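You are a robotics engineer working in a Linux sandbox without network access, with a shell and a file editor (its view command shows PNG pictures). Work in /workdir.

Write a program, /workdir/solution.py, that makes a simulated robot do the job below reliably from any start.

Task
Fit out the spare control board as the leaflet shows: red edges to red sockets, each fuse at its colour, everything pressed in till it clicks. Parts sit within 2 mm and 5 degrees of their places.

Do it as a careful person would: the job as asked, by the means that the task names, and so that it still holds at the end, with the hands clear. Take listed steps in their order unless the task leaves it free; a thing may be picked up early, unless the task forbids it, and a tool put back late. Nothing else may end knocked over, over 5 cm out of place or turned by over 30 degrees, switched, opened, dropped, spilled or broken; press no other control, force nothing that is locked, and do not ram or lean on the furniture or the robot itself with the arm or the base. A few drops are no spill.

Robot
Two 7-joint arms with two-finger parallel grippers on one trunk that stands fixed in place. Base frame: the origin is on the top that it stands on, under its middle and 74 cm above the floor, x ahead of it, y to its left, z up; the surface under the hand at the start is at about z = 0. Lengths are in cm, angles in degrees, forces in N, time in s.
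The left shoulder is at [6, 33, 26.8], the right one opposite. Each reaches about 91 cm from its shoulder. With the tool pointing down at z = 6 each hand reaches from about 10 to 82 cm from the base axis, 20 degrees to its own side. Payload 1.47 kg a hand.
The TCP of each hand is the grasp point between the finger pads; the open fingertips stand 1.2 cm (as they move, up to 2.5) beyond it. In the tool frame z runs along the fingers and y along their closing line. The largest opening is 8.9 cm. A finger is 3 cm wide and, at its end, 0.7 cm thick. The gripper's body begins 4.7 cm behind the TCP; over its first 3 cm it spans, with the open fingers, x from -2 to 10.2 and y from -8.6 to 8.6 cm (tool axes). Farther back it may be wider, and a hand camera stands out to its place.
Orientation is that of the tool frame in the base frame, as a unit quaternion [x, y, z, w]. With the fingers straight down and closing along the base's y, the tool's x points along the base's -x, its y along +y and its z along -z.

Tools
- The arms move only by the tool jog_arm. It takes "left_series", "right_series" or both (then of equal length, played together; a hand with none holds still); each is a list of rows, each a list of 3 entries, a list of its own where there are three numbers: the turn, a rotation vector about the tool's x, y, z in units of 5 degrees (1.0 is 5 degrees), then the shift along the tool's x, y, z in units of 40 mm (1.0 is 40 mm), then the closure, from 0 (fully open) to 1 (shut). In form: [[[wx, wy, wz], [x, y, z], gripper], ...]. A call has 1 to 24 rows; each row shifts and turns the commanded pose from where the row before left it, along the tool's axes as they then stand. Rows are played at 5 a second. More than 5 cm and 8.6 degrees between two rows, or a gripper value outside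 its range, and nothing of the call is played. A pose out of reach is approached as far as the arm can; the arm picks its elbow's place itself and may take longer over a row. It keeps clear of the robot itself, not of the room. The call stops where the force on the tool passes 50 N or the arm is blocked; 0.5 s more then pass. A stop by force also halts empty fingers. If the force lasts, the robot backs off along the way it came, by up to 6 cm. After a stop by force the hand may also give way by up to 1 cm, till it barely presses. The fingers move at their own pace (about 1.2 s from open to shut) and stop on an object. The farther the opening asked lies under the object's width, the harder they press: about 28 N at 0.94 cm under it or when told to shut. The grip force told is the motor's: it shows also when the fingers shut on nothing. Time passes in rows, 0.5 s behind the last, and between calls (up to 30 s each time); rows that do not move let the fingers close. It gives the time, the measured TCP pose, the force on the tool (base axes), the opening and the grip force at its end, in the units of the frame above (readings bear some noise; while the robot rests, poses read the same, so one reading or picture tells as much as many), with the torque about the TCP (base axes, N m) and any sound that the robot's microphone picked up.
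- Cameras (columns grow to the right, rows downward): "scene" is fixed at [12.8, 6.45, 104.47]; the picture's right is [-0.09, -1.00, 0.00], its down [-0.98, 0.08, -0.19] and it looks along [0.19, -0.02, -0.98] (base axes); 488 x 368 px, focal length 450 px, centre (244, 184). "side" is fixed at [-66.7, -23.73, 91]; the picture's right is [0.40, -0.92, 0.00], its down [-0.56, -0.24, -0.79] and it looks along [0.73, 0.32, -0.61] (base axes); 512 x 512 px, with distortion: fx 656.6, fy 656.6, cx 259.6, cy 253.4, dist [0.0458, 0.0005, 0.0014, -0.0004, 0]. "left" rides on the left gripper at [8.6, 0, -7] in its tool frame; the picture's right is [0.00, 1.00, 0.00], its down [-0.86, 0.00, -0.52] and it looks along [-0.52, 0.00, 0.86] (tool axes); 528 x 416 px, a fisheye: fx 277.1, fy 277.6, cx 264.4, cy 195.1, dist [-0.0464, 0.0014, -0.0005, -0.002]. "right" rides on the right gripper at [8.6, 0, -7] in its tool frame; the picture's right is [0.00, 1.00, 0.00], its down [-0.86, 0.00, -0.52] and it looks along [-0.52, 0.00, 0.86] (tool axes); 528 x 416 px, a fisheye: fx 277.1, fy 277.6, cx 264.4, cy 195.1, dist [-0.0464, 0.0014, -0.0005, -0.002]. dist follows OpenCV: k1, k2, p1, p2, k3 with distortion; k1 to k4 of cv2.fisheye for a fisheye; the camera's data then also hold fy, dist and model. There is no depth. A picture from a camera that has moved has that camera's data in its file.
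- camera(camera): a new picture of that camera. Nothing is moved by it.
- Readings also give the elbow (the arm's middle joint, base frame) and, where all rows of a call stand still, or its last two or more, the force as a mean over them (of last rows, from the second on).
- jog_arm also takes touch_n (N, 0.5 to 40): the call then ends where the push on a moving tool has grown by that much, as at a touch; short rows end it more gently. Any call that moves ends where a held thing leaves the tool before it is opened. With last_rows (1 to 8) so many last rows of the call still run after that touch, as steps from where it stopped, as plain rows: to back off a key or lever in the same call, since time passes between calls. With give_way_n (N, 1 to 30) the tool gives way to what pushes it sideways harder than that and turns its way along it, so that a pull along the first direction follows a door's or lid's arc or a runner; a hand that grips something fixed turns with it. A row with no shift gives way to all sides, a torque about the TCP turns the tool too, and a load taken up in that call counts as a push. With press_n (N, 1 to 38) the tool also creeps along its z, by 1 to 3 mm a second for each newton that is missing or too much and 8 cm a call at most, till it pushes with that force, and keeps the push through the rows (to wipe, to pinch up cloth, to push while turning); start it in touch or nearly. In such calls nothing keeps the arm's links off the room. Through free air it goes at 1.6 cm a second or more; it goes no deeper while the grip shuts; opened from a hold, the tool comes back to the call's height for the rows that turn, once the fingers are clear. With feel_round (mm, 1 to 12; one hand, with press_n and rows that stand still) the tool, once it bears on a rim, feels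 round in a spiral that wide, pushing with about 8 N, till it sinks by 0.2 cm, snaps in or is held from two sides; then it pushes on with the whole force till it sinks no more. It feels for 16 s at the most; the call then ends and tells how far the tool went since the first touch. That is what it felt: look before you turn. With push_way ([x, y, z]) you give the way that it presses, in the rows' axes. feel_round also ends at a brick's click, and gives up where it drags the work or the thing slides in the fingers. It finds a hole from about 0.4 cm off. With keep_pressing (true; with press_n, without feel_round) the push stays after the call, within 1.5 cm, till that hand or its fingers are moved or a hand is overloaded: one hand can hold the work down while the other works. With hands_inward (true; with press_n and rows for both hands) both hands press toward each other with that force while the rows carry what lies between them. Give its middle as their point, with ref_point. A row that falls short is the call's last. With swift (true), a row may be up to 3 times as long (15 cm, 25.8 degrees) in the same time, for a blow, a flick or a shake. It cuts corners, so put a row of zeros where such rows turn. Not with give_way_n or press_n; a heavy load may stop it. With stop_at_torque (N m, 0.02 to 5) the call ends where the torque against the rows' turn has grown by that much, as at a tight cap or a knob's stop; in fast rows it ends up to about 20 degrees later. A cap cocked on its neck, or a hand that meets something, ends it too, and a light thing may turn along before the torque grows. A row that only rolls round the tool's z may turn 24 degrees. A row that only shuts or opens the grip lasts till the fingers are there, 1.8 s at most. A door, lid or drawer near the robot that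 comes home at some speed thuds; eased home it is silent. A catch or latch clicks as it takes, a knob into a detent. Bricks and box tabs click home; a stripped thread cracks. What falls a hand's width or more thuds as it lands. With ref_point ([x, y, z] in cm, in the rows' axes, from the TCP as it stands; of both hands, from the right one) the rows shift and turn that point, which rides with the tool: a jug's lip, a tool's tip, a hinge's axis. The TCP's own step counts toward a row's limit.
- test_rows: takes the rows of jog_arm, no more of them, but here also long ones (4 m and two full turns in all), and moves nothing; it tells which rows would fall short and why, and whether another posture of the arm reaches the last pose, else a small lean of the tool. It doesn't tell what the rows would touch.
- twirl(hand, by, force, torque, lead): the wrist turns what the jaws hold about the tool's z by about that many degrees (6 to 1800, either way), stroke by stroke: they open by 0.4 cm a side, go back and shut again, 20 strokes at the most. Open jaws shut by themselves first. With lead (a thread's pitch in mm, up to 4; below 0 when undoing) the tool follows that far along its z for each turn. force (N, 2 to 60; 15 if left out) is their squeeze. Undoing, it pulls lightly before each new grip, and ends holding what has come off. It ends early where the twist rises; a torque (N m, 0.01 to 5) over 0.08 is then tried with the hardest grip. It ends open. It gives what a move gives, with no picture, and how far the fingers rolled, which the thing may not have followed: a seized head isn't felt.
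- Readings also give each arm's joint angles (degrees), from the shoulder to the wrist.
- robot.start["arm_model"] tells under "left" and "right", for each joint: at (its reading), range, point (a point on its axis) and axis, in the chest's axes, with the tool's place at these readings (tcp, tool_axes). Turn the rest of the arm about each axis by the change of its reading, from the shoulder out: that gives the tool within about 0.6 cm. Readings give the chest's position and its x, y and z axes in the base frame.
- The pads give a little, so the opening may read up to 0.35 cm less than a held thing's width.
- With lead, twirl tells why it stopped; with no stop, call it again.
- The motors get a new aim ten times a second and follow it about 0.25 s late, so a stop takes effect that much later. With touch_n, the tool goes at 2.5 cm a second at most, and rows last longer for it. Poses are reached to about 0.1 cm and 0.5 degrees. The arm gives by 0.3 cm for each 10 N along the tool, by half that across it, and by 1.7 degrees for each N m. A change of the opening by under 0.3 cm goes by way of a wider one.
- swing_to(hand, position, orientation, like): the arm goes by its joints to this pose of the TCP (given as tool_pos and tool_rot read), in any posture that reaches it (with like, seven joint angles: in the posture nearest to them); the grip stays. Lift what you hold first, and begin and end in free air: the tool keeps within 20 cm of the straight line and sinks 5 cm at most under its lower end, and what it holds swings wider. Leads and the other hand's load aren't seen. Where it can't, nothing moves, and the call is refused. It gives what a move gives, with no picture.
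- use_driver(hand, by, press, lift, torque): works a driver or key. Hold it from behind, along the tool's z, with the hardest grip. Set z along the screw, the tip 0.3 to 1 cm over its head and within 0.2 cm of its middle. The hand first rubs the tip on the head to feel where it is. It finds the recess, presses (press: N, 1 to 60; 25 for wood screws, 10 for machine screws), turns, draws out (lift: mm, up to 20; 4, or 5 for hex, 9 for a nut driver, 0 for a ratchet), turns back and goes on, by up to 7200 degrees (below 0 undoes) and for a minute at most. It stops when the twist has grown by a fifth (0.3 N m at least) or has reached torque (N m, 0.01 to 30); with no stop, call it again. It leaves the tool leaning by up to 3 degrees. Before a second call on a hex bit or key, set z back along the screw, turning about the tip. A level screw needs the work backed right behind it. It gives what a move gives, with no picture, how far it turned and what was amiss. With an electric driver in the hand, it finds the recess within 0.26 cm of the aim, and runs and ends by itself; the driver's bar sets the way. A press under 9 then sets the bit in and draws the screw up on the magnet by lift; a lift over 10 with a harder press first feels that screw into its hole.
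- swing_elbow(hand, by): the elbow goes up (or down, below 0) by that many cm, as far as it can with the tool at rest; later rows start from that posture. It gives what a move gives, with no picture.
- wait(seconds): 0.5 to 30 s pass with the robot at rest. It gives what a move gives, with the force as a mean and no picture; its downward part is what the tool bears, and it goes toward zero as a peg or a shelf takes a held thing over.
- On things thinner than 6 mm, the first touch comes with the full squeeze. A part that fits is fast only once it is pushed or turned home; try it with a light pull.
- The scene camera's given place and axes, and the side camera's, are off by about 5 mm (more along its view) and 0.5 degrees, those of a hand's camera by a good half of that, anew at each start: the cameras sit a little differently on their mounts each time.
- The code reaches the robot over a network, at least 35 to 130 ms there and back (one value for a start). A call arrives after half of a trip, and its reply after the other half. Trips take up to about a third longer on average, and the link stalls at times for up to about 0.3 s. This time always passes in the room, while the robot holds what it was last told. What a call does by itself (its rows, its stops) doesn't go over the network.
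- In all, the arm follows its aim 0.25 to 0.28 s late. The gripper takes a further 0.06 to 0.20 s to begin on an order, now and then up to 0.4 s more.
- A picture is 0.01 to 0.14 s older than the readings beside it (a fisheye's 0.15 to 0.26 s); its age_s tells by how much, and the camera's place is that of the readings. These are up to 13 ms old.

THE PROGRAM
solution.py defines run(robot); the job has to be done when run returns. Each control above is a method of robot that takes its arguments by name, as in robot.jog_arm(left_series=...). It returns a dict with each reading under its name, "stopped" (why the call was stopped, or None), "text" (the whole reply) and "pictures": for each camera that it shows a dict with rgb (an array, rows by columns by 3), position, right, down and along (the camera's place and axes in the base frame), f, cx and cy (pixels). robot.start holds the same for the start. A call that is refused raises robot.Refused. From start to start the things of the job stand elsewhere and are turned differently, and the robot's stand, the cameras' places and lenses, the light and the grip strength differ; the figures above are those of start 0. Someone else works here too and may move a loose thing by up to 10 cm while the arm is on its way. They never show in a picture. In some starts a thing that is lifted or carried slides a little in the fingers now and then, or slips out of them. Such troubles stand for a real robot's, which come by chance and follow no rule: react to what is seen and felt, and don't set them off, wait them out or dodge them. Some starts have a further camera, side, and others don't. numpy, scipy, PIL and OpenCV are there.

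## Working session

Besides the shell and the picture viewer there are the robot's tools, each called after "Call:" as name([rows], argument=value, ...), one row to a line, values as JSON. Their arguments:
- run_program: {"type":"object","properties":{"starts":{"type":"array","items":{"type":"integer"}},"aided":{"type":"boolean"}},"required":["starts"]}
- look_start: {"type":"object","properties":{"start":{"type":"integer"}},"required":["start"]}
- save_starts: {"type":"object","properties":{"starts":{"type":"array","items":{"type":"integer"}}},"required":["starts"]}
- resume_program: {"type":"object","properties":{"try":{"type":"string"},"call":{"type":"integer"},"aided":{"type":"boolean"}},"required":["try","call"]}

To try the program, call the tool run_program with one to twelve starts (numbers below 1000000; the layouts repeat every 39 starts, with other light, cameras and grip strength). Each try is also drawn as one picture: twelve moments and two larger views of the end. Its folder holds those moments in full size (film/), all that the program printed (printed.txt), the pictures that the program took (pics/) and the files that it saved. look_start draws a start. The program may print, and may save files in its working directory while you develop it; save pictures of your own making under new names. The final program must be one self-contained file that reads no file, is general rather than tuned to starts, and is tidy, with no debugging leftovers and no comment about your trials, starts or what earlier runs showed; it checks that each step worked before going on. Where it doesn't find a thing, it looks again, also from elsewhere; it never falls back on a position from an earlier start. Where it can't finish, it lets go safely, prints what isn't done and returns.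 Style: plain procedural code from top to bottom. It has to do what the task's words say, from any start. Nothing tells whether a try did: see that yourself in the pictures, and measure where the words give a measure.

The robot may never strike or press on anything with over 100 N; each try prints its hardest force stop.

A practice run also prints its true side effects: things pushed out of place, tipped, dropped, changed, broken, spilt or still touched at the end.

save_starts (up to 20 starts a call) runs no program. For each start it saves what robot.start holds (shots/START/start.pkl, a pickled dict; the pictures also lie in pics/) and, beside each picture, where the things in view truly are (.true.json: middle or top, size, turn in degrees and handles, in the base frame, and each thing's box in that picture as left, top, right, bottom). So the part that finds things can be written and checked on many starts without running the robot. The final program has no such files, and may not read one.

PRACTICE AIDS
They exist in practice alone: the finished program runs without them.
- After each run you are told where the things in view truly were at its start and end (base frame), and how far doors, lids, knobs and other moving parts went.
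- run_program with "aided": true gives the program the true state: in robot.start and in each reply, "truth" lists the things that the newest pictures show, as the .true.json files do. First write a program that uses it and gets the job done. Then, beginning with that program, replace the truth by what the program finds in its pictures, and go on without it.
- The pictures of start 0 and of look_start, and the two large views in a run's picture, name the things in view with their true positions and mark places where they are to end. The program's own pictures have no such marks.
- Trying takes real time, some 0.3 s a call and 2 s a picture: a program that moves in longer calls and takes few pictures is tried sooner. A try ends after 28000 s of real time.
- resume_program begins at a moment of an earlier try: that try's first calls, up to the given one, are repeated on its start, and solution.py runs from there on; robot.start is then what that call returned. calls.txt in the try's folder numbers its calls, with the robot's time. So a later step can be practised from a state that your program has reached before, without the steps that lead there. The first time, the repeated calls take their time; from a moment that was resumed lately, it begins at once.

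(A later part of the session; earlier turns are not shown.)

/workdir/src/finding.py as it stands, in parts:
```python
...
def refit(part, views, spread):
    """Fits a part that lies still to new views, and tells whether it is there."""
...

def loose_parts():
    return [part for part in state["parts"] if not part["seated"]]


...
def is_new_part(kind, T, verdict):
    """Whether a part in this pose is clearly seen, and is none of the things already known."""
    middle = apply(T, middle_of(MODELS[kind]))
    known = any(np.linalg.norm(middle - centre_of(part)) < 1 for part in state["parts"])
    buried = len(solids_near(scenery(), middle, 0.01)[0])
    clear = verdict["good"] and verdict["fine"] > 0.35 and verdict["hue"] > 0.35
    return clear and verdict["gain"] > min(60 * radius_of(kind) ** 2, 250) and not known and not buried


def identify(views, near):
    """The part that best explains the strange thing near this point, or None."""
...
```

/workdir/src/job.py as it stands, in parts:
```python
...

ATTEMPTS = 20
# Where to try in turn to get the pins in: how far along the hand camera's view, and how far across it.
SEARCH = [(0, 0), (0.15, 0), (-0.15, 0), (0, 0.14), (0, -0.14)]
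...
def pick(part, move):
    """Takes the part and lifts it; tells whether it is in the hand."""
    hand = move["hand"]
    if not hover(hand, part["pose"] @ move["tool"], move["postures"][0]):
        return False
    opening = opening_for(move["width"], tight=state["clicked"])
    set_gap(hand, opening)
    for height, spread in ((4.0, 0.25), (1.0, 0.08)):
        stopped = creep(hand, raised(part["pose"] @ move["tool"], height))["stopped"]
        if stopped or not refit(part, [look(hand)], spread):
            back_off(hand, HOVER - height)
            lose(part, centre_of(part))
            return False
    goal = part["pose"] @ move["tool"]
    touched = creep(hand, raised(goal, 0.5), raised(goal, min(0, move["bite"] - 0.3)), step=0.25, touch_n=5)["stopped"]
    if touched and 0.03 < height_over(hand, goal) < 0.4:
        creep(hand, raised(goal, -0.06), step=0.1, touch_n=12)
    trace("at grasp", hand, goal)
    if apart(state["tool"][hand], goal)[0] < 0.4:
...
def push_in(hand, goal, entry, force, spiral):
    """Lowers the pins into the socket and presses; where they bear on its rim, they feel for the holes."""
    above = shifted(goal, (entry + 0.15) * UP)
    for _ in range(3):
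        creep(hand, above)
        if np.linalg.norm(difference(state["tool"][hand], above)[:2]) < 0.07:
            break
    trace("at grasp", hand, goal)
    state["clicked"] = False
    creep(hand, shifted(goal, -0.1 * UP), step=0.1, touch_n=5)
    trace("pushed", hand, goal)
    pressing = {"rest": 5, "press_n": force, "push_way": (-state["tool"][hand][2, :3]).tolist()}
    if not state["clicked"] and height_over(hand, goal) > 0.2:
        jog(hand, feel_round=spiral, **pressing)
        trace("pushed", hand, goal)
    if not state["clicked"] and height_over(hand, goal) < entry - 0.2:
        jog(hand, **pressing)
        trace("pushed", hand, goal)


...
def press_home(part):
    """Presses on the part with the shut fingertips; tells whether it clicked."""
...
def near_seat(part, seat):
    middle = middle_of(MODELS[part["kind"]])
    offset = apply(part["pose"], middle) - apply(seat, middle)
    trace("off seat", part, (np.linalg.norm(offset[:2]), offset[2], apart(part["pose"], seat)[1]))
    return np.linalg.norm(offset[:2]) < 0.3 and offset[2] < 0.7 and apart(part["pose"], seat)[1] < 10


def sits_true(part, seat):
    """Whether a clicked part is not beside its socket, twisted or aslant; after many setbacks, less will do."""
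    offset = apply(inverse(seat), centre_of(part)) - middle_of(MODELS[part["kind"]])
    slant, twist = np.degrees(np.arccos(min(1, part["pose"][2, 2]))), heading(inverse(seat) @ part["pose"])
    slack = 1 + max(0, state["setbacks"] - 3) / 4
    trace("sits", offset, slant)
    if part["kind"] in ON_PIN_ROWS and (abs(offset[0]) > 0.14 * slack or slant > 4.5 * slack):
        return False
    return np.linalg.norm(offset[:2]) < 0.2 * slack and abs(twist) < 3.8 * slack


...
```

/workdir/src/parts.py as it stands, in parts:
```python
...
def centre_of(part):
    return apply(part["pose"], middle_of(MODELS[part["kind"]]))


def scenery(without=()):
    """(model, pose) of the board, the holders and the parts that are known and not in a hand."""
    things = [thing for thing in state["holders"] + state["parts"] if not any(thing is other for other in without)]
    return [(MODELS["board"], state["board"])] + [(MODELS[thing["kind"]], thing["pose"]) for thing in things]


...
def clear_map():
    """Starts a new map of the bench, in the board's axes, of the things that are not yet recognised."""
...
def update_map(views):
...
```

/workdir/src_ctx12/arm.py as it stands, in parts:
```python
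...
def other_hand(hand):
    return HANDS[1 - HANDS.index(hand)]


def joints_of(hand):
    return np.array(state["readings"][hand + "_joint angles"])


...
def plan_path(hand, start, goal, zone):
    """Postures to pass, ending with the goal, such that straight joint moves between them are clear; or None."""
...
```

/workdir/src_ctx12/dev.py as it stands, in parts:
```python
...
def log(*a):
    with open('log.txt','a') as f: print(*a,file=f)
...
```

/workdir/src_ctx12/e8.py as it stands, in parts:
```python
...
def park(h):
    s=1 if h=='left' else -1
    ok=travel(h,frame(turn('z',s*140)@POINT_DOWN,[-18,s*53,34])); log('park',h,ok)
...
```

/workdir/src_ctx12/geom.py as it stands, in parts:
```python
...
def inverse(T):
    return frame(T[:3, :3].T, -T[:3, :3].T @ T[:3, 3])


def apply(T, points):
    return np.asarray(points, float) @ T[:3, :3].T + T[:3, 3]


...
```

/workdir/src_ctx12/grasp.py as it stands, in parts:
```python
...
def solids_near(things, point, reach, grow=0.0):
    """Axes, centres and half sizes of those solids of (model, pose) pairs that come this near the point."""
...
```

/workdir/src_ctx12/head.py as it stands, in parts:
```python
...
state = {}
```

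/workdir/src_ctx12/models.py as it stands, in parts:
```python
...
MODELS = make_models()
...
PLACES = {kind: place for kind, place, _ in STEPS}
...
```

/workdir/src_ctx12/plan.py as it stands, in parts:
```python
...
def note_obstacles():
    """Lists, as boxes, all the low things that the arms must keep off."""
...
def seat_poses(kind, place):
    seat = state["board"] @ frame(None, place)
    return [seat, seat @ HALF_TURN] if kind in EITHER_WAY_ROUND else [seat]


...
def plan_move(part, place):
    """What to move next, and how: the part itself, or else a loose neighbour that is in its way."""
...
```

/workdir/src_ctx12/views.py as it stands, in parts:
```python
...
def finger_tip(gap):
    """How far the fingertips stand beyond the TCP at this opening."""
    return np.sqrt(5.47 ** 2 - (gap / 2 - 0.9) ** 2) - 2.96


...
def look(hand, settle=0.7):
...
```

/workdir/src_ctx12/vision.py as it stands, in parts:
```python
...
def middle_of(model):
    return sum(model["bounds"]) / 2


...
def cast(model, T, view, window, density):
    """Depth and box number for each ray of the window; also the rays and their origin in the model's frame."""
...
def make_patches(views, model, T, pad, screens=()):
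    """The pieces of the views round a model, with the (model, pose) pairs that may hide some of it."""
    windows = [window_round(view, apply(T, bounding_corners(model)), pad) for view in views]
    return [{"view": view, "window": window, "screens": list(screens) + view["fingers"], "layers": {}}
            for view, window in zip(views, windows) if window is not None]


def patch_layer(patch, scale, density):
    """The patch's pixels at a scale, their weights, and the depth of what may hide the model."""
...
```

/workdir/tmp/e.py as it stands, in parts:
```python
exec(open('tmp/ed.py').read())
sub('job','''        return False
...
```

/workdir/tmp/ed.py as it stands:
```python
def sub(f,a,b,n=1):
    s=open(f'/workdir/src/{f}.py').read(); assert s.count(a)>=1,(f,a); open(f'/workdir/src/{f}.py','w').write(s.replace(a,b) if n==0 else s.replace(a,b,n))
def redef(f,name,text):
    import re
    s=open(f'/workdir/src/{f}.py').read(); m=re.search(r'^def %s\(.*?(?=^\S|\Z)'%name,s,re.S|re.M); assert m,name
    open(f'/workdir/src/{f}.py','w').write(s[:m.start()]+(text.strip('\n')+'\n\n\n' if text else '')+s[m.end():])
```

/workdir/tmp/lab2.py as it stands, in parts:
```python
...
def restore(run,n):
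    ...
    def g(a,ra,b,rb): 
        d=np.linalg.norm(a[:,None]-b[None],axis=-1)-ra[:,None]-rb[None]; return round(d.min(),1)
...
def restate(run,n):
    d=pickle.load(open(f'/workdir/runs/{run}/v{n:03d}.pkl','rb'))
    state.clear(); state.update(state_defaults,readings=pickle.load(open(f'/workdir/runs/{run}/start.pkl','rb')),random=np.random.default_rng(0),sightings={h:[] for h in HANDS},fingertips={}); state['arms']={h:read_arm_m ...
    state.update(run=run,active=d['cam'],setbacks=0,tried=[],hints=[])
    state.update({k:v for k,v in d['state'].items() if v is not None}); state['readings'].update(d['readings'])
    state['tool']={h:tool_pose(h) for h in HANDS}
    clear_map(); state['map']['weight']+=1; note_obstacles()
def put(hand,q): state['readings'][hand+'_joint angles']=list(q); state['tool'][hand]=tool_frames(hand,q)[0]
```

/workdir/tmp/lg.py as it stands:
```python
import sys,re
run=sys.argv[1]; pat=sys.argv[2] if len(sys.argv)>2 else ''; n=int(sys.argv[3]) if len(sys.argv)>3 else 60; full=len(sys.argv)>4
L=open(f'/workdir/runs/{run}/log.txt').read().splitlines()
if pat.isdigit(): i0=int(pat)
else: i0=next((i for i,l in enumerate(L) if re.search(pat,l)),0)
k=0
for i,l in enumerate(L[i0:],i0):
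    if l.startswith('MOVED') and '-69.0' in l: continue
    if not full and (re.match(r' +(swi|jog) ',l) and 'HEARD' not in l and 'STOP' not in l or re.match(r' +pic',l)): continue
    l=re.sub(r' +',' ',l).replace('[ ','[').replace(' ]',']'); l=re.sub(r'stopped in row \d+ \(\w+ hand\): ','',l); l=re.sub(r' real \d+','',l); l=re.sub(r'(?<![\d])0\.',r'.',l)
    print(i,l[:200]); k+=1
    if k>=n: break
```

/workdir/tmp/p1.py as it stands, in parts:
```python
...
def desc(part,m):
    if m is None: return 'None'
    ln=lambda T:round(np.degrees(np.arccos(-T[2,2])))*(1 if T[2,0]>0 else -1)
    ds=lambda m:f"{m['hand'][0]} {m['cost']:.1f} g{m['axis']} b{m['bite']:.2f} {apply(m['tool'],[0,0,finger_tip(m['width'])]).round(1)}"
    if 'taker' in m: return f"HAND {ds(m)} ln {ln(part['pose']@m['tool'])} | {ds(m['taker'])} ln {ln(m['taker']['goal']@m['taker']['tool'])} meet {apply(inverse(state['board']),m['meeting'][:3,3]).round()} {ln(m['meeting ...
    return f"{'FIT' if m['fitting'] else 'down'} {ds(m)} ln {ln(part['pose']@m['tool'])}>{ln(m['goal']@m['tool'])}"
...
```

View /workdir/tmp/a.png

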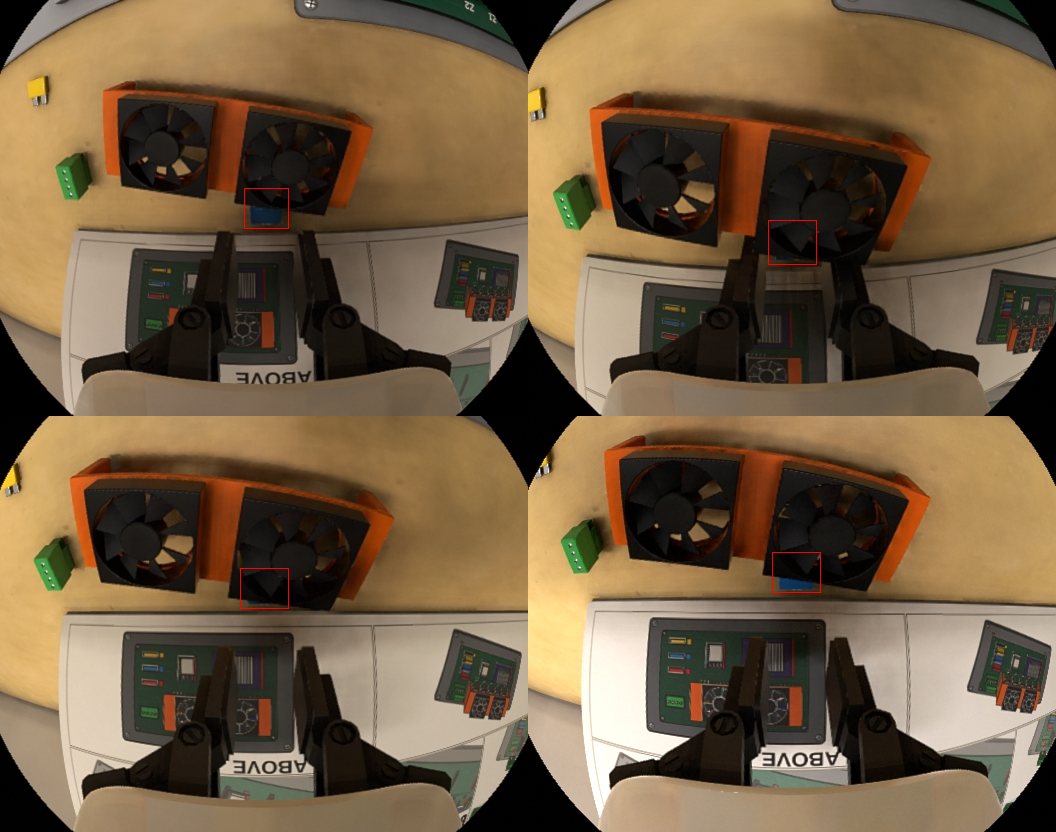

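```bash
cd /workdir && grep -A2 -H "SEATED? radio" runs/03[0-3]_*/log.txt | grep -v "^--" | paste - - - | sed 's/runs\///g; s/\/log.txt//g; s/  */ /g' | awk '{print}' | grep -o "^[0-9_a-z]*\|up \[[^]]*\]\|tilt [0-9/]*\|sits .*" | paste - - - - | column -t | awk '{$1=$1};1' | cut -c1-100; n=$(grep -n "PLAN radio" runs/033_start99/log.txt | head -1 | cut -d: -f1); python tmp/lg.py 033_start99 $((n-1)) 24
```

```text
760 PLAN radio module [39.17 8.48 .75] up [-. . 1.] [err 0,-1,0 tilt 0/0] FIT left cost 2.65 grip 1,0 bite .24 tip [. .89 1.15] lean -5 -> -5 to [1.7 -2.6 1.8]
771  refit radio module [39.19 8.5 .75] up [-. -. 1.] [err 2,1,0 tilt 0/0] moved [-. -.03 . -.23 .22 .18] sh .93 fi .84 hue .64 lead .61 g 514 GOOD
774  refit radio module [39.19 8.52 .76] up [-. -. 1.] [err 2,3,1 tilt 0/0] moved [.02 -.01 . .29 -.08 -.34] sh .88 fi .79 hue .72 lead .65 g 299 GOOD
776  at grasp tool off [. .01 -.1 .32 -.05 -.26]
779  pushed tool off [-.03 .02 -.19 -.43 .04 .32]
786  held change [. . -. .01 -.24 .] slid .00 sh .80 fi .76 hue .50 lead .00 g 126 GOOD was [err 0,7,-3 tilt 0/5] now [err 0,8,-3 tilt 0/5]
787  over seat: tool off [-.04 .06 2.8 -.05 -.15 .11] board seen [.02 -.06 -.01 .03 .05 .02]
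790  held change [. . . . -.15 -.] slid .00 sh .66 fi .70 hue .50 lead .00 g 46 GOOD was [err -4,9,-8 tilt 0/5] now [err -4,10,-8 tilt 0/5]
791  over seat: tool off [.01 -. 1.04 -.15 -.15 .09] board seen [.05 -.05 -.01 .05 .08 .03]
793  at grasp tool off [.05 -.04 .85 .1 .31 -.45]
794  jog l t 970.2 [1.72 -1.38 5.64] lean 4 gap 1.48 F [.6, -1.4, -1.4] STOP touch
795  pushed tool off [.02 .03 .37 .25 .27 .06]
796  jog l t 977.6 [1.71 -1.32 5.27] lean 6 gap 1.48 F [.7, .4, 1.5] STOP it sank and bears again, or is held from two sides HEARD snap
797  pushed tool off [.02 .09 -. -1.19 .16 .02]
801 SEATED? radio module [1.74 -2.57 2.52] up [-. -.08 1.] [err 4,-1,-12 tilt 4/4] sh .81 fi .71 hue .74 lead .92 g 187 GOOD
802  off seat .05 .01 4.5
803  sits [.04 .03 .01] 4.4
804 PLAN host module [31.56 -2.13 1.4] up [-.01 -.23 .97] [err -4,6,5 tilt 13/13] down right cost 6.08 grip 1,1 bite .66 tip [-.07 . 1.68] lean -19 -> -15 to [26.8 14.2 .04]
814  refit host module [31.52 -2.03 1.41] up [-.02 -.22 .97] [err -9,17,6 tilt 13/13] moved [.12 -.06 .01 -.82 -.54 -.26] sh .89 fi .79 hue .87 lead .55 g 919 GOOD
817  refit host module [31.52 -2.02 1.39] up [-.02 -.22 .98] [err -8,17,5 tilt 13/13] moved [-. -.01 -.02 .08 .19 -.09] sh .79 fi .69 hue .87 lead .59 g 852 GOOD
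819  at grasp tool off [.13 -.08 -.12 .34 -.13 -.18]
823 REFUSED [81. -10.08 -13.82 151.52 -70.52 31.02 -31.86] 
829  held change [-.07 .02 .02 .08 .09 .34] slid .00 sh .88 fi .73 hue .85 lead .59 g 782 GOOD was [err -21,2,4 tilt 0/0] now [err -13,5,4 tilt 0/0]
831  jog r t 1020.9 [26.17 14.17 4.19] lean 15 gap 2.98 F [-.3, -1.1, -.2] STOP touchbash: column: command not found
```

```bash
cd /workdir && cat > tmp/t5.py <<'E'
import re,glob
for f in sorted(glob.glob('/workdir/runs/0[23][0-9]_*/log.txt')):
    r=f.split('/')[-2]
    if r[:3]<'027': continue
    L=open(f).read().splitlines(); plan=held=push=None
    for i,l in enumerate(L):
        if l.startswith('PLAN radio') and 'FIT' in l: plan=l; held=None; push=None; rest=re.search(r'tilt \d+/(\d+)',l)
        if plan and 'pushed tool' in l and held is None: push=l.split('[')[1].split()[2]
        if plan and 'held change' in l: held=re.findall(r'tilt (\d+/\d+)',l)[-1:]
        if l.startswith('SEATED? radio') and plan:
            m=re.search(r'tilt (\d+/\d+)',l); s=[x for x in L[i:i+3] if 'sits' in x]
            print(r[2:].replace('start',''),'rest',rest and rest[1],re.search(r'bite \S+',plan)[0][5:],'y',re.search(r'tip \[(.*?)\]',plan)[1].split()[1],re.search(r'lean.*?to',plan)[0][5:-3],'p',push,'held',held and held[0],'end',m and m[1],s[0].split()[-1] if s else '')
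E
python tmp/t5.py
```

```text
7_0 rest 0 0.23 y 1.1 25 -> 25 p None held 12/5 end 2/0 
7_10 rest 0 0.24 y 1.12 -14 -> -15 p None held 3/4 end 1/0 
7_15 rest 0 0.29 y -0.6 0 -> 0 p None held 1/1 end 2/1 
7_21 rest 0 0.24 y -1.41 -16 -> -16 p None held 3/3 end 1/0 
7_26 rest 7 0.28 y -0.7 -8 -> 0 p None held 0/0 end 2/0 
7_30 rest 0 0.28 y -0.46 1 -> 0 p None held 0/1 end 2/0 
7_35 rest 0 0.23 y 1.24 -25 -> -25 p None held 0/0 end 1/0 
7_37 rest 41 0.23 y -1.22 12 -> -28 p None held 0/1 end 1/1 
7_4 rest 0 0.28 y 0.73 0 -> 0 p None held 0/1 end 2/0 
8_13 rest 0 0.28 y 0.38 0 -> 0 p None held 0/1 end 0/1 
8_16 rest 0 0.28 y 0.82 1 -> 0 p None held 0/5 end 2/3 
8_17 rest 0 0.22 y 1.1 -25 -> -25 p None held 1/1 end 2/2 
8_18 rest 0 0.29 y -0.22 0 -> 0 p None held 0/0 end 1/0 
8_24 rest 0 0.28 y -0.81 -1 -> 0 p None held 0/0 end 3/0 
8_3 rest 0 0.28 y 0.06 1 -> 0 p None held 0/1 end 1/1 
8_4 rest 0 0.27 y 0.6 0 -> 0 p None held 0/1 end 3/1 
8_6 rest 0 0.25 y -0.97 -15 -> -15 p None held 0/1 end 6/0 
8_8 rest 0 0.29 y 0.25 0 -> 0 p None held 1/0 end 0/0 
8_9 rest 1 0.27 y -0.65 6 -> 5 p None held 0/4 end 1/3 
9_15 rest 0 0.24 y -1.09 -25 -> -25 p None held 0/0 end 1/0 
9_20 rest 0 0.28 y -0.77 -3 -> -2 p None held 0/1 end 4/0 
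9_22 rest 0 0.28 y 0.66 -1 -> 0 p None held 0/1 end 2/1 
9_25 rest 0 0.28 y -0.39 0 -> 0 p None held 0/1 end 2/1 
9_27 rest 0 0.29 y 0.78 1 -> 0 p None held 0/0 end 1/0 
9_29 rest 0 0.26 y 0.66 17 -> 17 p None held 0/1 end 0/3 
9_31 rest 0 0.27 y -0.94 -5 -> -5 p None held 1/0 end 3/0 
9_32 rest 0 0.24 y -1.12 -14 -> -15 p None held 0/0 end 0/0 
9_6 rest 0 0.23 y -1.25 -25 -> -25 p None held 1/0 end 1/0 
9_8 rest 0 0.29 y 0.9 1 -> 0 p None held 0/1 end 2/0 
0_33 rest 0 0.28 y 0.51 1 -> 0 p -0.16 held 0/1 end 3/0 3.1
0_33 rest 0 0.28 y 0.51 1 -> 0 p -0.16 held 0/1 end 3/0 2.7
0_33 rest 0 0.29 y 0.47 3 -> 0 p -0.13 held 0/1 end 1/1 1.1
0_38 rest 0 0.29 y 0.29 0 -> 0 p -0.17 held 0/1 end 0/0 0.3
0_38 rest 0 0.29 y 0.29 0 -> 0 p -0.17 held 0/1 end 2/0 1.7
0_38 rest 0 0.26 y -0.81 5 -> 5 p -0.19 held 0/1 end 0/0 0.3
1_1 rest 0 0.27 y -0.79 -5 -> -5 p -0.15 held 0/1 end 2/0 2.0
1_12 rest 41 0.25 y -0.64 14 -> -25 p -0.21 held 1/1 end 4/3 4.0
1_17 rest 0 0.26 y -0.78 6 -> 5 p -0.16 held 0/0 end 2/1 1.8
1_22 rest 0 0.29 y -0.12 0 -> 0 p -0.11 held 0/0 end 1/0 1.1
1_23 rest 0 0.25 y -0.16 -5 -> -5 p -0.18 held 1/3 end 2/2 1.5
1_25 rest 0 0.28 y 0.47 0 -> 0 p -0.15 held 0/0 end 1/0 0.7
1_34 rest 0 0.28 y -0.76 0 -> 0 p -0.07 held 1/0 end 1/0 0.6
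1_53 rest 0 0.29 y 0.54 0 -> 0 p -0.16 held 0/1 end 1/1 0.9
1_58 rest 0 0.29 y 0.19 0 -> 0 p -0.16 held 0/0 end 3/0 2.5
1_75 rest 25 0.27 y 0.64 -20 -> 6 p -0.21 held 0/1 end 1/1 0.5
2_40 rest 0 0.27 y -0.64 -5 -> -5 p -0.18 held 0/1 end 1/0 0.6
2_41 rest 1 0.29 y -0.05 0 -> 0 p -0.15 held 0/0 end 3/0 2.8
2_44 rest 0 0.29 y -0.13 0 -> 0 p -0.15 held 0/0 end 1/1 1.1
2_45 rest 0 0.22 y -1.23 -30 -> -29 p -0.11 held 1/1 end 2/1 1.5
2_50 rest 33 0.26 y 0.65 29 -> -5 p -0.19 held 1/1 end 1/0 0.8
2_51 rest 0 0.22 y -1.25 -25 -> -25 p -0.17 held 1/1 end 1/1 0.7
2_64 rest 0 0.28 y -0.08 -1 -> 0 p -0.16 held 0/1 end 1/1 0.6
2_67 rest 0 0.27 y -0.64 -1 -> 0 p -0.15 held 1/1 end 1/0 1.4
2_69 rest 0 0.28 y 0.63 -1 -> -1 p -0.18 held 0/0 end 1/0 0.9
2_73 rest 0 0.29 y 0.04 0 -> 0 p -0.08 held 0/0 end 0/0 0.3
2_76 rest 41 0.24 y -1.09 15 -> -25 p -0.23 held 1/0 end 3/0 3.2
2_76 rest 41 0.24 y -1.09 15 -> -25 p -0.23 held 1/0 end 4/0 3.8
3_102 rest 0 0.26 y -0.8 -5 -> -5 p -0.14 held 0/1 end 0/0 0.3
3_104 rest 9 0.27 y -0.8 -14 -> -5 p -0.21 held 0/4 end 5/3 4.7
3_104 rest 9 0.27 y -0.8 -14 -> -5 p -0.21 held 0/4 end 3/3 3.0
3_111 rest 0 0.28 y 0.71 0 -> 0 p -0.17 held 0/1 end 2/1 2.3
3_113 rest 0 0.26 y 0.94 6 -> 5 p -0.17 held 0/1 end 2/0 2.2
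3_116 rest 0 0.29 y -0.76 1 -> 0 p -0.13 held 0/1 end 1/0 1.5
3_78 rest 0 0.28 y -0.23 1 -> 0 p -0.17 held 0/0 end 2/0 2.1
3_85 rest 0 0.28 y -0.02 1 -> 0 p -0.09 held 0/0 end 2/0 1.6
3_88 rest 0 0.25 y 0.97 -15 -> -15 p -0.16 held 0/0 end 1/0 1.4
3_92 rest 0 0.28 y -0.32 0 -> 0 p -0.19 held 0/0 end 0/0 0.4
3_97 rest 0 0.27 y -0.8 5 -> 5 p -0.14 held 0/0 end 1/0 1.5
3_99 rest 0 0.24 y 0.89 -5 -> -5 p -0.19 held 0/5 end 4/4 4.4
```

```bash
cd /workdir && cat src/motion.py; grep -h -o "HEARD.*real" runs/03*/log.txt | sort | uniq -c
```

```text
# ---------------------------------------------------------------- moving the hands

FULL_GAP = 8.9


def call(name, **arguments):
    reply = getattr(state["robot"], name)(**arguments)
    state["readings"].update(reply)
    state["tool"] = {hand: tool_pose(hand) for hand in HANDS}
    heard = str(reply.get("heard"))
    if "snap" in heard or "pop" in heard:
        state["clicked"] = heard.rfind("snap") > heard.rfind("pop")
    trace(name, arguments, reply)
    return reply


def tool_pose(hand):
    readings = state["readings"]
    return frame(Rotation.from_quat(readings[hand + "_tool_rot"]).as_matrix(), readings[hand + "_tool_pos"])


def rows_between(start, goal, closure, step):
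    spin = rotation_vector(start[:3, :3].T @ goal[:3, :3])
    shift = goal[:3, 3] - start[:3, 3]
    count = max(1, int(np.ceil(max(np.linalg.norm(shift) / step, np.degrees(np.linalg.norm(spin)) / 6))))
    rows = []
    for i in range(count):
        rot = start[:3, :3] @ cv2.Rodrigues(spin * i / count)[0]
        rows.append([(np.degrees(spin) / count / 5).tolist(), (rot.T @ shift / count / 4).tolist(), closure])
    return rows


def jog(hand, *goals, step=1.0, rest=0, **options):
    """Leads the tool straight through the goals, then stands still for some rows; gives the last reply."""
    rows, start, closure = [], state["tool"][hand], state["closure"][hand]
    for goal in goals:
        rows += rows_between(start, goal, closure, step)
        start = goal
    rows += [[[0, 0, 0], [0, 0, 0], closure]] * rest
    for i in range(0, len(rows), 24):
        reply = call("jog_arm", **{hand + "_series": rows[i:i + 24]}, **options)
        if reply["stopped"]:
            break
    return reply


def creep(hand, *goals, step=0.5, touch_n=6, rest=0):
    """A short, gentle move; with the tool set to give way it also ends closer to its goal."""
    return jog(hand, *goals, step=step, rest=rest, touch_n=touch_n, give_way_n=20)


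def arrived(hand, goal):
    distance, angle = apart(state["tool"][hand], goal)
    return distance < 0.8 and angle < 3


def set_gap(hand, gap):
    state["closure"][hand] = float(np.clip(1 - gap / FULL_GAP, 0, 1))
    return jog(hand, rest=1)[hand + "_finger_gap"]


def swing(hand, posture, goal=None, depth=0):
    """One joint move to the posture; in halves where it is long, strays from the straight line, or is refused.

    A short piece that is still refused is jogged.
    Gives "there", "refused", "stopped", or "astray" if the arm took another posture.
    """
    start = joints_of(hand)
    poses = tool_frames(hand, np.linspace(start, posture, 9))
    tips, goal = poses[:, :3, 3], poses[-1] if goal is None else goal
    stray = np.linalg.norm(tips - np.linspace(tips[0], tips[-1], 9), axis=1).max()
    if np.abs(posture - start).max() < 75 and stray < 12 and tips[:, 2].min() > min(tips[0, 2], tips[-1, 2]) - 3:
        try:
            reply = call("swing_to", hand=hand, position=goal[:3, 3].tolist(), like=posture.tolist(),
                         orientation=Rotation.from_matrix(goal[:3, :3]).as_quat().tolist())
            if reply["stopped"] or not arrived(hand, goal):
                return "stopped"
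            meant, taken = arm_balls(hand, [posture, joints_of(hand)])
            return "there" if np.linalg.norm(meant - taken, axis=1).max() < 5 else "astray"
        except state["robot"].Refused:
            trace("refused", posture, "")
            pass
    if depth == 5:
        stopped = jog(hand, goal, step=2, touch_n=8)["stopped"]
        return "there" if arrived(hand, goal) else "stopped" if stopped else "refused"
    outcome = swing(hand, (start + posture) / 2, None, depth + 1)
    return swing(hand, posture, goal, depth + 1) if outcome == "there" else outcome


def travel(hand, goal, postures):
    """Brings the tool through free air to the goal, in the first of these postures that it can get to.

    A part is carried low and well over the bench where there is such a way.
    """
    over_bench = (state["board"] @ frame(None, [0, -4, 0]), np.array([47, 24, 26]))
    for zone in [None] if state["held"][hand] is None else [over_bench, None]:
        for posture in postures[:4]:
            outcome = "refused"
            for passing in plan_path(hand, joints_of(hand), posture, zone) or []:
                outcome = swing(hand, passing, goal if passing is posture else None)
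                if outcome != "there":
                    break
            trace("travel", (hand, posture, zone), outcome)
            if outcome == "stopped":
                jog(hand, shifted(state["tool"][hand], 3 * UP), touch_n=10)
                return False
            if outcome != "refused" and arrived(hand, goal):
                return True
    return False


def choose_parking(hand):
    """A folded posture, turned as far from the work as the room allows."""
    arm, best, least = state["arms"][hand], None, np.inf
    toward = state["board"][:3, 3] - arm["points"][0]
    facing = np.degrees(np.arctan2(toward[1], toward[0])) * arm["axes"][0, 2]
    work = [(state["board"] @ frame(None, [0, -2, 0]), np.array([36, 18, 60]))]
    for shoulder, elbow in ((-15, 125), (-25, 145), (-35, 130), (-42, 152)):
        for way in (-1, 1):
            for roll in (-90, 0, 90, 160):
                q = np.tile([0.0, shoulder, 0, elbow, 0, 180 - shoulder - elbow, roll], (36, 1))
                q[:, 0] = np.clip(facing + way * 5 * np.arange(36), *EASY_RANGE[0])
                gaps = clearances(hand, q, [[0, 0, 0, 4.0]])[:, 1:].min(1)
                balls = arm_balls(hand, q)
                room = np.minimum(box_distance(balls, work)[:, arm["links"] >= 4].mean(1), 20)
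                room += np.minimum(np.linalg.norm((balls - state["board"][:3, 3])[..., :2], axis=-1).min(1), 30)
                costs = (np.arange(36) / 4 - room + 4 * np.maximum(4 - gaps, 0)
                         + 4 * np.maximum(2.5 - np.minimum.accumulate(gaps), 0))
                if costs.min() < least:
                    best, least = q[costs.argmin()], costs.min()
    return best


def park(hand):
    posture = state["parking"][hand]
    pose = tool_frames(hand, posture)[0]
    return arrived(hand, pose) or travel(hand, pose, [posture] * 3)


def take_up(hand):
    """Makes this the working hand."""
    state["active"] = hand
    park(other_hand(hand))
     29 HEARD pop real
    455 HEARD snap real
```

```bash
cd /workdir && python - <<'E'
exec(open('tmp/ed.py').read())
sub('finding','''def loose_parts():''','''def hidden(part, view):
    """Whether known things stand before nearly all of the part in this view."""
    model = MODELS[part["kind"]]
    for patch in make_patches([view], model, part["pose"], 4, scenery([part])):
        depth, number = cast(model, part["pose"], view, patch["window"], 1)[:2]
        return ((number >= 0) & (depth < patch_layer(patch, 1, 1)[2] + 0.1)).sum() < 0.25 * (number >= 0).sum()
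    return False


def loose_parts():''')
sub('finding','''    middle = apply(T, middle_of(MODELS[kind]))
    known = any(np.linalg.norm(middle - centre_of(part)) < 1 for part in state["parts"])
    buried = len(solids_near(scenery(), middle, 0.01)[0])
''','''    core = apply(T, MODELS[kind]["centres"][0] if kind == "fan bridge" else middle_of(MODELS[kind]))
    known = any(np.linalg.norm(core - centre_of(part)) < 1 for part in state["parts"])
    buried = len(solids_near(scenery(), core, 0.01)[0])
''')
sub('job','''        if stopped or not refit(part, [look(hand)], spread):
''','''        view = None if stopped else look(hand)
        if stopped or not (refit(part, [view], spread) or hidden(part, view)):
''')
sub('job','slant > 4.5 * slack','slant > 4 * slack')
sub('job','''ATTEMPTS = 20
''','''# How many moves, and how many seconds, one part may take.
ATTEMPTS, PATIENCE = 20, 1200
''')
sub('job','''    state["clicked"] = False
    for attempt in range(ATTEMPTS):
''','''    state["clicked"], begun = False, state["readings"]["clock"]
    for attempt in range(ATTEMPTS):
        if state["readings"]["clock"] - begun > PATIENCE:
            break
''')
E
cat > tmp/t6.py <<'E'
exec(open('/workdir/tmp/lab2.py').read()); exec(open('/workdir/tmp/p1.py').read().split('\n',1)[1].split("if len(sys.argv)>1")[0])
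run='033_start116'; L=open(f'runs/{run}/log.txt').read().splitlines()
for i in (464,467,495,498,582,672,732):
    n=next(int(x.split()[1]) for x in L[i::-1] if x.startswith('  pic')); v=restore(run,n)
    p=[p for p in state['parts'] if p['kind']=='blue fuse'][0]; print(i,hidden(p,v))
run='033_start97'; L=open(f'runs/{run}/log.txt').read().splitlines()
for i in (975,981,991):
    n0=next(int(x.split()[1]) for x in L[i::-1] if x.startswith('  pic')); at=np.array(re.search(r'identify at \[(.*?)\]',L[i])[1].split(),float)
    V=[restore(run,n) for n in (n0-1,n0)]; restate(run,n0); update_map(V)
    p=identify(V,apply(state['board'],at)); print(i,p and (p['kind'],apply(inverse(state['board']),centre_of(p))))
    if p:
        state['parts'].append(p); print(refit(p,V,.1),apply(inverse(state['board']),centre_of(p)),[near_seat(p,s) for s in seat_poses(p['kind'],PLACES[p['kind']])])
        clear_map(); state['map']['weight']+=1; note_obstacles()
        def hover(h,g,ps): print('hover',h,apply(inverse(state['board']),apply(g,[0,0,finger_tip(0)])),state['board'][:3,:3].T@g[:3,1]); return False
        state['clicked']=False; press_home(p)
        q,m=plan_move(p,PLACES[p['kind']]); print(desc(q,m))
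E
python tmp/t6.py
```

```text
464 False
467 False
495 False
498 True
582 True
672 False
732 False
975 None
981 ('fan bridge', array([-1.507,  2.421,  3.759]))
True [-1.507  2.422  3.76 ] [np.True_, np.False_]
hover left [-1.508  2.432  5.75 ] [-0.866 -0.5   -0.   ]
hover left [-1.508  2.432  5.75 ] [ 0.866 -0.5    0.001]
FIT l 0.9 g1 b1.01 [-0.  0.  2.] ln 2>2
991 ('fan bridge', array([-0.898,  2.409,  3.611]))
True [-1.369  2.509  3.714] [np.True_, np.False_]
hover left [-1.34   2.507  5.704] [-0.864 -0.503 -0.   ]
hover left [-1.34   2.507  5.704] [ 0.868 -0.497  0.001]
FIT l 0.9 g1 b1.03 [-0.  0.  2.] ln -3>-2
```

```bash
cd /workdir && python tmp/lg.py 033_start78 352 28 | cut -c1-170; echo; python tmp/lg.py 033_start113 473 9 | cut -c1-170; echo; python tmp/lg.py 033_start85 258 5 | cut -c1-170
```

```text
353 PLAN red fuse [26.86 14.21 .24] up [. 1. -.] [err 11,3,-147 tilt 90/90] HAND left cost 4.40 grip 1,0 bite .33 tip [. -.08 -.5] lean 0 | right cost .65 grip 1,1 bite .
364  refit red fuse [26.77 14.25 .24] up [-. 1. -.] [err -5,-1,-7 tilt 90/90] moved [.09 .05 -. -.07 -.28 -.75] sh .94 fi .85 hue .94 lead .00 g 168 GOOD
367  refit red fuse [26.77 14.26 .24] up [. 1. -.02] [err -5,0,-7 tilt 91/90] moved [.01 -.01 .01 -.31 1. -.26] sh .93 fi .79 hue .94 lead .00 g 184 GOOD
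369  at grasp tool off [.01 -.01 -.04 .25 -.16 .28]
376  held change [-. -. . -.02 .21 .] slid .00 sh .80 fi .74 hue .94 lead .00 g 231 GOOD was [err 15,-12,-5 tilt 58/56] now [err 16,-12,-5 tilt 58/56]
382  meeting red fuse [-2.6 9.58 13.23] up [.68 .49 .54] [err -10,-23,-5 tilt 57/56] moved [.1 .26 -.01 -.69 .12 -.33] sh .66 fi .38 hue .95 lead .00 g 141 GOOD
385  meeting red fuse [-2.66 9.56 13.22] up [.68 .51 .52] [err -16,-26,-7 tilt 59/56] moved [.02 .09 .01 1.91 -.8 2.] sh .52 fi .31 hue .95 lead .00 g 53 GOOD
387  at grasp tool off [.24 .12 -.09 .21 -.25 -.33]
397  held change [.01 -. .01 -.05 .28 .08] slid .00 sh .80 fi .76 hue .94 lead .00 g 266 GOOD was [err 12,-2,-8 tilt 91/90] now [err 12,-2,-9 tilt 91/90]
399  jog l t 513.0 [-6.59 13.17 2.61] lean 0 gap 1.89 F [-.1, .2, .9] STOP touch
402 PLAN red fuse [-5.62 14.17 .2] up [.01 1. -.02] [err 9,6,-159 tilt 91/90] HAND left cost 5.07 grip 1,0 bite .26 tip [. -.04 -.54] lean -1 | right cost 1.11 grip 1,1 b
407  refit red fuse [-5.66 14.04 .22] up [. 1. -.01] [err 4,-7,-6 tilt 90/90] moved [-.06 .13 .02 -.51 .25 .41] sh .95 fi .88 hue .94 lead .00 g 272 GOOD
410  refit red fuse [-5.61 14.08 .24] up [. 1. -.01] [err 9,-3,-5 tilt 90/90] moved [-.01 -.07 .01 -.02 -.04 -.] sh .93 fi .81 hue .94 lead .00 g 294 GOOD
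412  at grasp tool off [-.08 .05 -.05 .13 .29 -.24]
419  held change [.01 -.01 . -.1 -.17 .1] slid .00 sh .83 fi .72 hue .94 lead .00 g 333 GOOD was [err 1,-6,5 tilt 31/30] now [err 0,-7,5 tilt 30/30]
425  meeting red fuse [16.14 -3.39 14.] up [-.21 .51 .84] [err -1,-8,2 tilt 33/30] moved [.04 . -. -.56 -3.2 -.71] sh .78 fi .66 hue .95 lead .00 g 124 GOOD
428  meeting red fuse [16.1 -3.36 13.97] up [-.2 .54 .81] [err -5,-4,-1 tilt 35/30] moved [.09 -.01 -.01 -.51 -2.34 -.3] sh .92 fi .80 hue .95 lead .00 g 233 GOOD
430  at grasp tool off [-.02 .03 .03 .26 .03 .08]
434  TRAVEL left refused [35. 24. 2. 114. 23. 102. 31.] [5.2 6.16 .35] [-60. -15. . 125. . 70. -90.] [20.8 8.78 1.4]
435  TRAVEL left refused [35. 24. 2. 114. 23. 102. 31.] [5.2 6.16 .35] [-60. -15. . 125. . 70. -90.] [20.8 8.78 1.4]
436  TRAVEL left refused [35. 24. 2. 114. 23. 102. 31.] [5.2 6.16 .35] [-60. -15. . 125. . 70. -90.] [20.8 8.78 1.4]
437  TRAVEL left refused [35. 24. 2. 114. 23. 102. 31.] [5.2 6.16 .35] [-60. -15. . 125. . 70. -90.] [20.8 8.78 1.4]
438  TRAVEL left refused [35. 24. 2. 114. 23. 102. 31.] [5.2 6.16 .35] [-60. -15. . 125. . 70. -90.] [20.8 8.78 1.4]
439  TRAVEL left refused [35. 24. 2. 114. 23. 102. 31.] [5.2 6.16 .35] [-60. -15. . 125. . 70. -90.] [20.8 8.78 1.4]
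440  TRAVEL right refused zone [90. -17. 5. 129. -29. 69. 25.] [20.8 2.36 .35] [71. 20. -9. 110. 6. 55. 14.] [4.04 4.71 -6.37]
441  TRAVEL right refused zone [90. -17. 5. 129. -29. 69. 25.] [20.8 2.36 .35] [73. 20. -11. 110. 7. 55. 13.] [4.04 4.62 -6.37]
442  TRAVEL right refused zone [90. -17. 5. 129. -29. 69. 25.] [20.8 2.36 .35] [49. 21. 15. 110. -4. 55. 21.] [4.04 5.28 -6.37]
443  TRAVEL right refused zone [90. -17. 5. 129. -29. 69. 25.] [20.8 2.36 .35] [38. 22. 27. 110. -10. 55. 25.] [4.04 5.93 -6.37]

473  sits [-.11 .08 -.] 3.0
474 PLAN yellow fuse [3.82 10.58 .28] up [.01 1. .] [err 5,2,-4 tilt 90/90] HAND left cost 4.53 grip 1,0 bite .32 tip [. -.06 -.54] lean 0 | right cost .73 grip 1,1 bite 
484  refit yellow fuse [3.78 10.66 .25] up [. 1. .] [err 0,10,-6 tilt 90/90] moved [.08 -.02 -.02 .19 .23 .63] sh .92 fi .85 hue .94 lead .00 g 215 GOOD
487  refit yellow fuse [3.77 10.62 .25] up [. 1. -.02] [err -1,5,-7 tilt 91/90] moved [-.02 .03 .01 .8 -.43 -.36] sh .84 fi .75 hue .94 lead .00 g 227 GOOD
489  at grasp tool off [.02 -.05 -.02 .13 -.06 .14]
496  held change [-.02 .01 -.02 .16 -.13 -.07] slid .00 sh .84 fi .78 hue .94 lead .00 g 506 GOOD was [err -1,2,4 tilt 44/43] now [err -2,3,7 tilt 43/43]
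498  TRAVEL right refused [17. -35. -1. 130. -. 85. -90.] [20.79 3.8 4.09] [151. 20. -80. 140. 56. -4. 44.] [16.64 1.58 4.09]
503  held change [.01 -. .01 .02 .07 -.01] slid .00 sh .79 fi .70 hue .94 lead .00 g 169 GOOD was [err 7,0,2 tilt 91/90] now [err 6,1,1 tilt 91/90]
505  jog l t 658.1 [-17.49 -10. 2.72] lean 1 gap 1.87 F [.5, -1.1, -.2] STOP touch

258  refit extruder driver [-21.73 -8.68 1.11] up [-. -.01 1.] [err 4,-4,-2 tilt 0/0] moved [.02 -. .02 .26 .47 -.17] sh .82 fi .50 hue .93 lead .29 g 673 GOOD
259 PLAN extruder driver [-21.73 -8.68 1.11] up [-. -.01 1.] [err 4,-4,-2 tilt 0/0] FIT left cost 1.49 grip 1,0 bite .57 tip [. -1.06 2.06] lean -25 -> -25 to [2.7 2.5 1.
265  refit extruder driver [-21.75 -8.66 1.11] up [. -. 1.] [err 1,-3,-2 tilt 0/0] moved [.02 .02 -. -.15 -.32 -.25] sh .86 fi .68 hue .93 lead .52 g 242 GOOD
268  refit extruder driver [-21.74 -8.66 1.11] up [-. . 1.] moved [. -. -. .18 -.09 -.36] sh -1.89 fi -5.66 hue .81 lead .00 g -40 bad
281  identify at [13.2 9.4 .73] [3. . 2.6 . .1 . . . 2.6] extruder driver [12.67 9.82 .54] up [-.92 -.36 -.15] sh .65 fi .30 hue .93 lead -.05 g 180 GOOD
```

```bash
cd /workdir && python tmp/lg.py 033_start78 431 70 f | grep -v "TRAVEL right refused" | cut -c1-150 | head -48; sed -n '/^def travel_gaps/,$p' src/arm.py
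```

```text
431  jog r t 549.8 [17.45 -4.35 16.47] lean 34 gap .54 F [-.5, .9, .5]
432  jog l t 551.0 [14.33 -1.21 13.8] lean 64 gap 2.68 F [.1, -.6, .4]
433  jog r t 556.8 [22.37 -8. 28.12] lean 29 gap .54 F [-.5, -.4, -.4]
434  TRAVEL left refused [35. 24. 2. 114. 23. 102. 31.] [5.2 6.16 .35] [-60. -15. . 125. . 70. -90.] [20.8 8.78 1.4]
435  TRAVEL left refused [35. 24. 2. 114. 23. 102. 31.] [5.2 6.16 .35] [-60. -15. . 125. . 70. -90.] [20.8 8.78 1.4]
436  TRAVEL left refused [35. 24. 2. 114. 23. 102. 31.] [5.2 6.16 .35] [-60. -15. . 125. . 70. -90.] [20.8 8.78 1.4]
437  TRAVEL left refused [35. 24. 2. 114. 23. 102. 31.] [5.2 6.16 .35] [-60. -15. . 125. . 70. -90.] [20.8 8.78 1.4]
438  TRAVEL left refused [35. 24. 2. 114. 23. 102. 31.] [5.2 6.16 .35] [-60. -15. . 125. . 70. -90.] [20.8 8.78 1.4]
439  TRAVEL left refused [35. 24. 2. 114. 23. 102. 31.] [5.2 6.16 .35] [-60. -15. . 125. . 70. -90.] [20.8 8.78 1.4]
448  jog r t 563.5 [22.35 -7.99 28.1] lean 29 gap .52 F [-.1, .0, .2]
449  TRAVEL left refused [35. 24. 2. 114. 23. 102. 31.] [5.2 6.16 .35] [-60. -15. . 125. . 70. -90.] [20.8 8.78 1.4]
450  TRAVEL left refused [35. 24. 2. 114. 23. 102. 31.] [5.2 6.16 .35] [-60. -15. . 125. . 70. -90.] [20.8 8.78 1.4]
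451  TRAVEL left refused [35. 24. 2. 114. 23. 102. 31.] [5.2 6.16 .35] [-60. -15. . 125. . 70. -90.] [20.8 8.78 1.4]
460  TRAVEL left refused [35. 24. 2. 114. 23. 102. 31.] [5.2 6.16 .35] [-60. -15. . 125. . 70. -90.] [20.8 8.78 1.4]
461  TRAVEL left refused [35. 24. 2. 114. 23. 102. 31.] [5.2 6.16 .35] [-60. -15. . 125. . 70. -90.] [20.8 8.78 1.4]
462  TRAVEL left refused [35. 24. 2. 114. 23. 102. 31.] [5.2 6.16 .35] [-60. -15. . 125. . 70. -90.] [20.8 8.78 1.4]
471  TRAVEL left refused [35. 24. 2. 114. 23. 102. 31.] [5.2 6.16 .35] [-60. -15. . 125. . 70. -90.] [20.8 8.78 1.4]
472  TRAVEL left refused [35. 24. 2. 114. 23. 102. 31.] [5.2 6.16 .35] [-60. -15. . 125. . 70. -90.] [20.8 8.78 1.4]
473  TRAVEL left refused [35. 24. 2. 114. 23. 102. 31.] [5.2 6.16 .35] [-60. -15. . 125. . 70. -90.] [20.8 8.78 1.4]
482  jog r t 577.3 [22.19 -8. 18.54] lean 29 gap .52 F [.1, -.1, -.1]
483  jog r t 582.7 [22.11 -8.02 8.99] lean 29 gap .52 F [.0, -.7, -.8]
484  jog r t 586.4 [22.01 -8.01 3.54] lean 29 gap .52 F [-.1, -.5, .9] STOP touch
485  jog r t 587.4 [22.01 -8.02 3.54] lean 29 gap .99 F [.4, .5, .3]
486  jog r t 590.0 [23.34 -10. 8.07] lean 29 gap .99 F [.1, -.2, .7]
487  swi l t 592.7 [-17.7 -8.58 18.07] lean 32 gap 2.68 F [.5, .3, .3] dq 0
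488  swi l t 594.6 [-29.54 -42.34 27.36] lean 0 gap 2.73 F [-1.0, -.3, -.4] dq 2
489  jog r t 595.8 [23.33 -9.97 8.04] lean 29 gap .02 F [-.7, -.4, -.6]
490  swi r t 597.5 [22.07 -8.9 19.89] lean 15 gap .02 F [.4, .4, -.6] dq 4
491  pic 74 right
492  swi r t 600.3 [21.39 -8.14 8.28] lean 15 gap .02 F [.3, .7, -.6] dq 3
493  pic 75 right
494  swi r t 602.9 [20.94 -6.79 8.37] lean 9 gap .02 F [.3, -.1, .6] dq 1
495  swi r t 604.5 [19.94 -6.83 9.33] lean 15 gap .02 F [.4, .5, -.4] dq 2
496  swi r t 605.4 [19.97 -6.77 8.31] lean 15 gap .02 F [-.1, .4, -1.0] dq 2
497  pic 76 right
498  identify at [20.4 -7.8 .68] [3.6 . . . .3 . 2.4 . .] red fuse [20.4 -7.58 .26] up [.02 -1. .03] [err -3,-7,-3 tilt 88/90] sh .91 fi .79 hue .95 l
499  identify at [20.4 -7.8 .68] [3.6 . . . .3 . 2.4 . .] radio module [20.67 -7.91 .77] up [1. -.01 -.03] sh .17 fi .09 hue .70 lead .58 g 81 bad
500  refit red fuse [20.4 -7.58 .25] up [.01 -1. .01] [err -3,-7,-3 tilt 89/90] moved [. . . -.53 -.71 .24] sh .91 fi .79 hue .95 lead .00 g 501 GOOD
def travel_gaps(hand, joints, zone):
    """Clearances for a move through free air; the edge of the zone, a box for the tool to stay in, counts as tall."""
    gaps = clearances(hand, joints, travel_balls(hand), joints_of(other_hand(hand)))
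    if zone is not None:
        outside = box_distance(tool_frames(hand, joints)[:, :3, 3], [zone])
        gaps[:, 1] = np.minimum(gaps[:, 1], np.maximum(4.5 - outside, 0))
    return gaps


def way_is_clear(hand, start, goal, ends):
    """Whether a straight joint move keeps off everything; near the ends of its path it may be as close as they are."""
    postures, end_gaps, zone = ends
    q = np.linspace(start, goal, 3 + int(np.abs((goal - start) * JOINT_WEIGHTS).max() / 2))
    from_ends = np.linalg.norm((q[:, None] - postures) * JOINT_WEIGHTS, axis=-1)[..., None]
    needed = np.minimum([2.5, 2.5, 1.5], (end_gaps - 0.4 + from_ends / 15).min(1))
    return bool((travel_gaps(hand, q, zone) >= needed).all())


def grow_trees(hand, ends):
    """A chain of postures from one end to the other, found by growing a random tree from each; or None."""
    postures, random = ends[0], state["random"]
    trees = [[(q, None)] for q in postures]
    for tree, tool in zip(trees, tool_frames(hand, postures)):
        for rise in (5, 12, 22):
            q, good = solve_postures(hand, shifted(tool, rise * UP), tree[-1][0])
            if good[0] and way_is_clear(hand, tree[-1][0], q[0], ends):
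                tree.append((q[0], len(tree) - 1))
    lowest, highest = np.minimum(EASY_RANGE[:, 0], postures.min(0)), np.maximum(EASY_RANGE[:, 1], postures.max(0))
    for attempt in range(700):
        tree, target = trees[attempt % 2], trees[1 - attempt % 2]
        if attempt >= 1:
            aim = postures[0] + (postures[1] - postures[0]) * random.uniform() + random.normal(0, 15 + attempt / 12, 7)
            aim = np.clip(aim, lowest, highest)
            near = int(np.argmin([np.linalg.norm((q - aim) * JOINT_WEIGHTS) for q, _ in tree]))
            step = aim - tree[near][0]
            aim = tree[near][0] + step * min(1, 50 / np.linalg.norm(step * JOINT_WEIGHTS))
            if not way_is_clear(hand, tree[near][0], aim, ends):
                continue
            tree.append((aim, near))
        near = int(np.argmin([np.linalg.norm((q - tree[-1][0]) * JOINT_WEIGHTS) for q, _ in target]))
        if way_is_clear(hand, tree[-1][0], target[near][0], ends):
            halves = [[], []]
            for half, nodes, index in zip(halves, (tree, target), (len(tree) - 1, near)):
                while index is not None:
                    posture, index = nodes[index]
                    half.append(posture)
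            return halves[attempt % 2][::-1] + halves[1 - attempt % 2]
    return None


def plan_path(hand, start, goal, zone):
    """Postures to pass, ending with the goal, such that straight joint moves between them are clear; or None."""
    ends = np.array([start, goal]), travel_gaps(hand, [start, goal], zone), zone
    if ends[1][1].min() < -0.5:
        return None
    chain = [start, goal] if way_is_clear(hand, start, goal, ends) else grow_trees(hand, ends)
    for share in (0.6, 0.5, 0.3, 0.2, 0) if chain else ():
        i = 1
        while i < len(chain) - 1:
            before, here, after = chain[i - 1:i + 2]
            if way_is_clear(hand, before, after, ends):
                del chain[i]
                continue
            chord = (after - before) * JOINT_WEIGHTS
            along = np.clip((here - before) * JOINT_WEIGHTS @ chord / (chord @ chord), 0, 1)
            tighter = here + share * (before + along * (after - before) - here)
            if way_is_clear(hand, before, tighter, ends) and way_is_clear(hand, tighter, after, ends):
                chain[i] = tighter
            i += 1
    return chain and chain[1:]
```

```bash
cd /workdir && python - <<'E'
exec(open('tmp/ed.py').read())
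redef('motion','take_up','''
def take_up(hand):
    """Makes this the working hand, and parks the other; if it stands in the other's way, it withdraws first."""
    state["active"] = hand
    if not park(other_hand(hand)) and park(hand):
        park(other_hand(hand))
''')
E
cat > tmp/t7.py <<'E'
exec(open('/workdir/tmp/lab2.py').read())
run='033_start78'; restate(run,73)
put('left',np.array([35.,24,2,114,23,102,31])); put('right',np.array([90.,-17,5,129,-29,69,25])); state['readings'].update(left_finger_gap=2.68,right_finger_gap=.54)
state['held']={'left':None,'right':state['held']['left']}
for h in ('left','right'):
    t=time.time(); p=plan_path(h,joints_of(h),state['parking'][h],None); print(h,p and len(p),time.time()-t)
put('right',state['parking']['right']); print(apply(inverse(state['board']),state['tool']['right'][:3,3])); h='left'; p=plan_path(h,joints_of(h),state['parking'][h],None); print(h,p and len(p))
E
python tmp/t7.py; grep -c "TRAVEL.*refused \[" runs/03[1-3]*/log.txt | grep -v ":0"
```

```text
left None 1.5166206359863281
right 1 0.0032608509063720703
[28.936 30.124 33.897]
left 1
```

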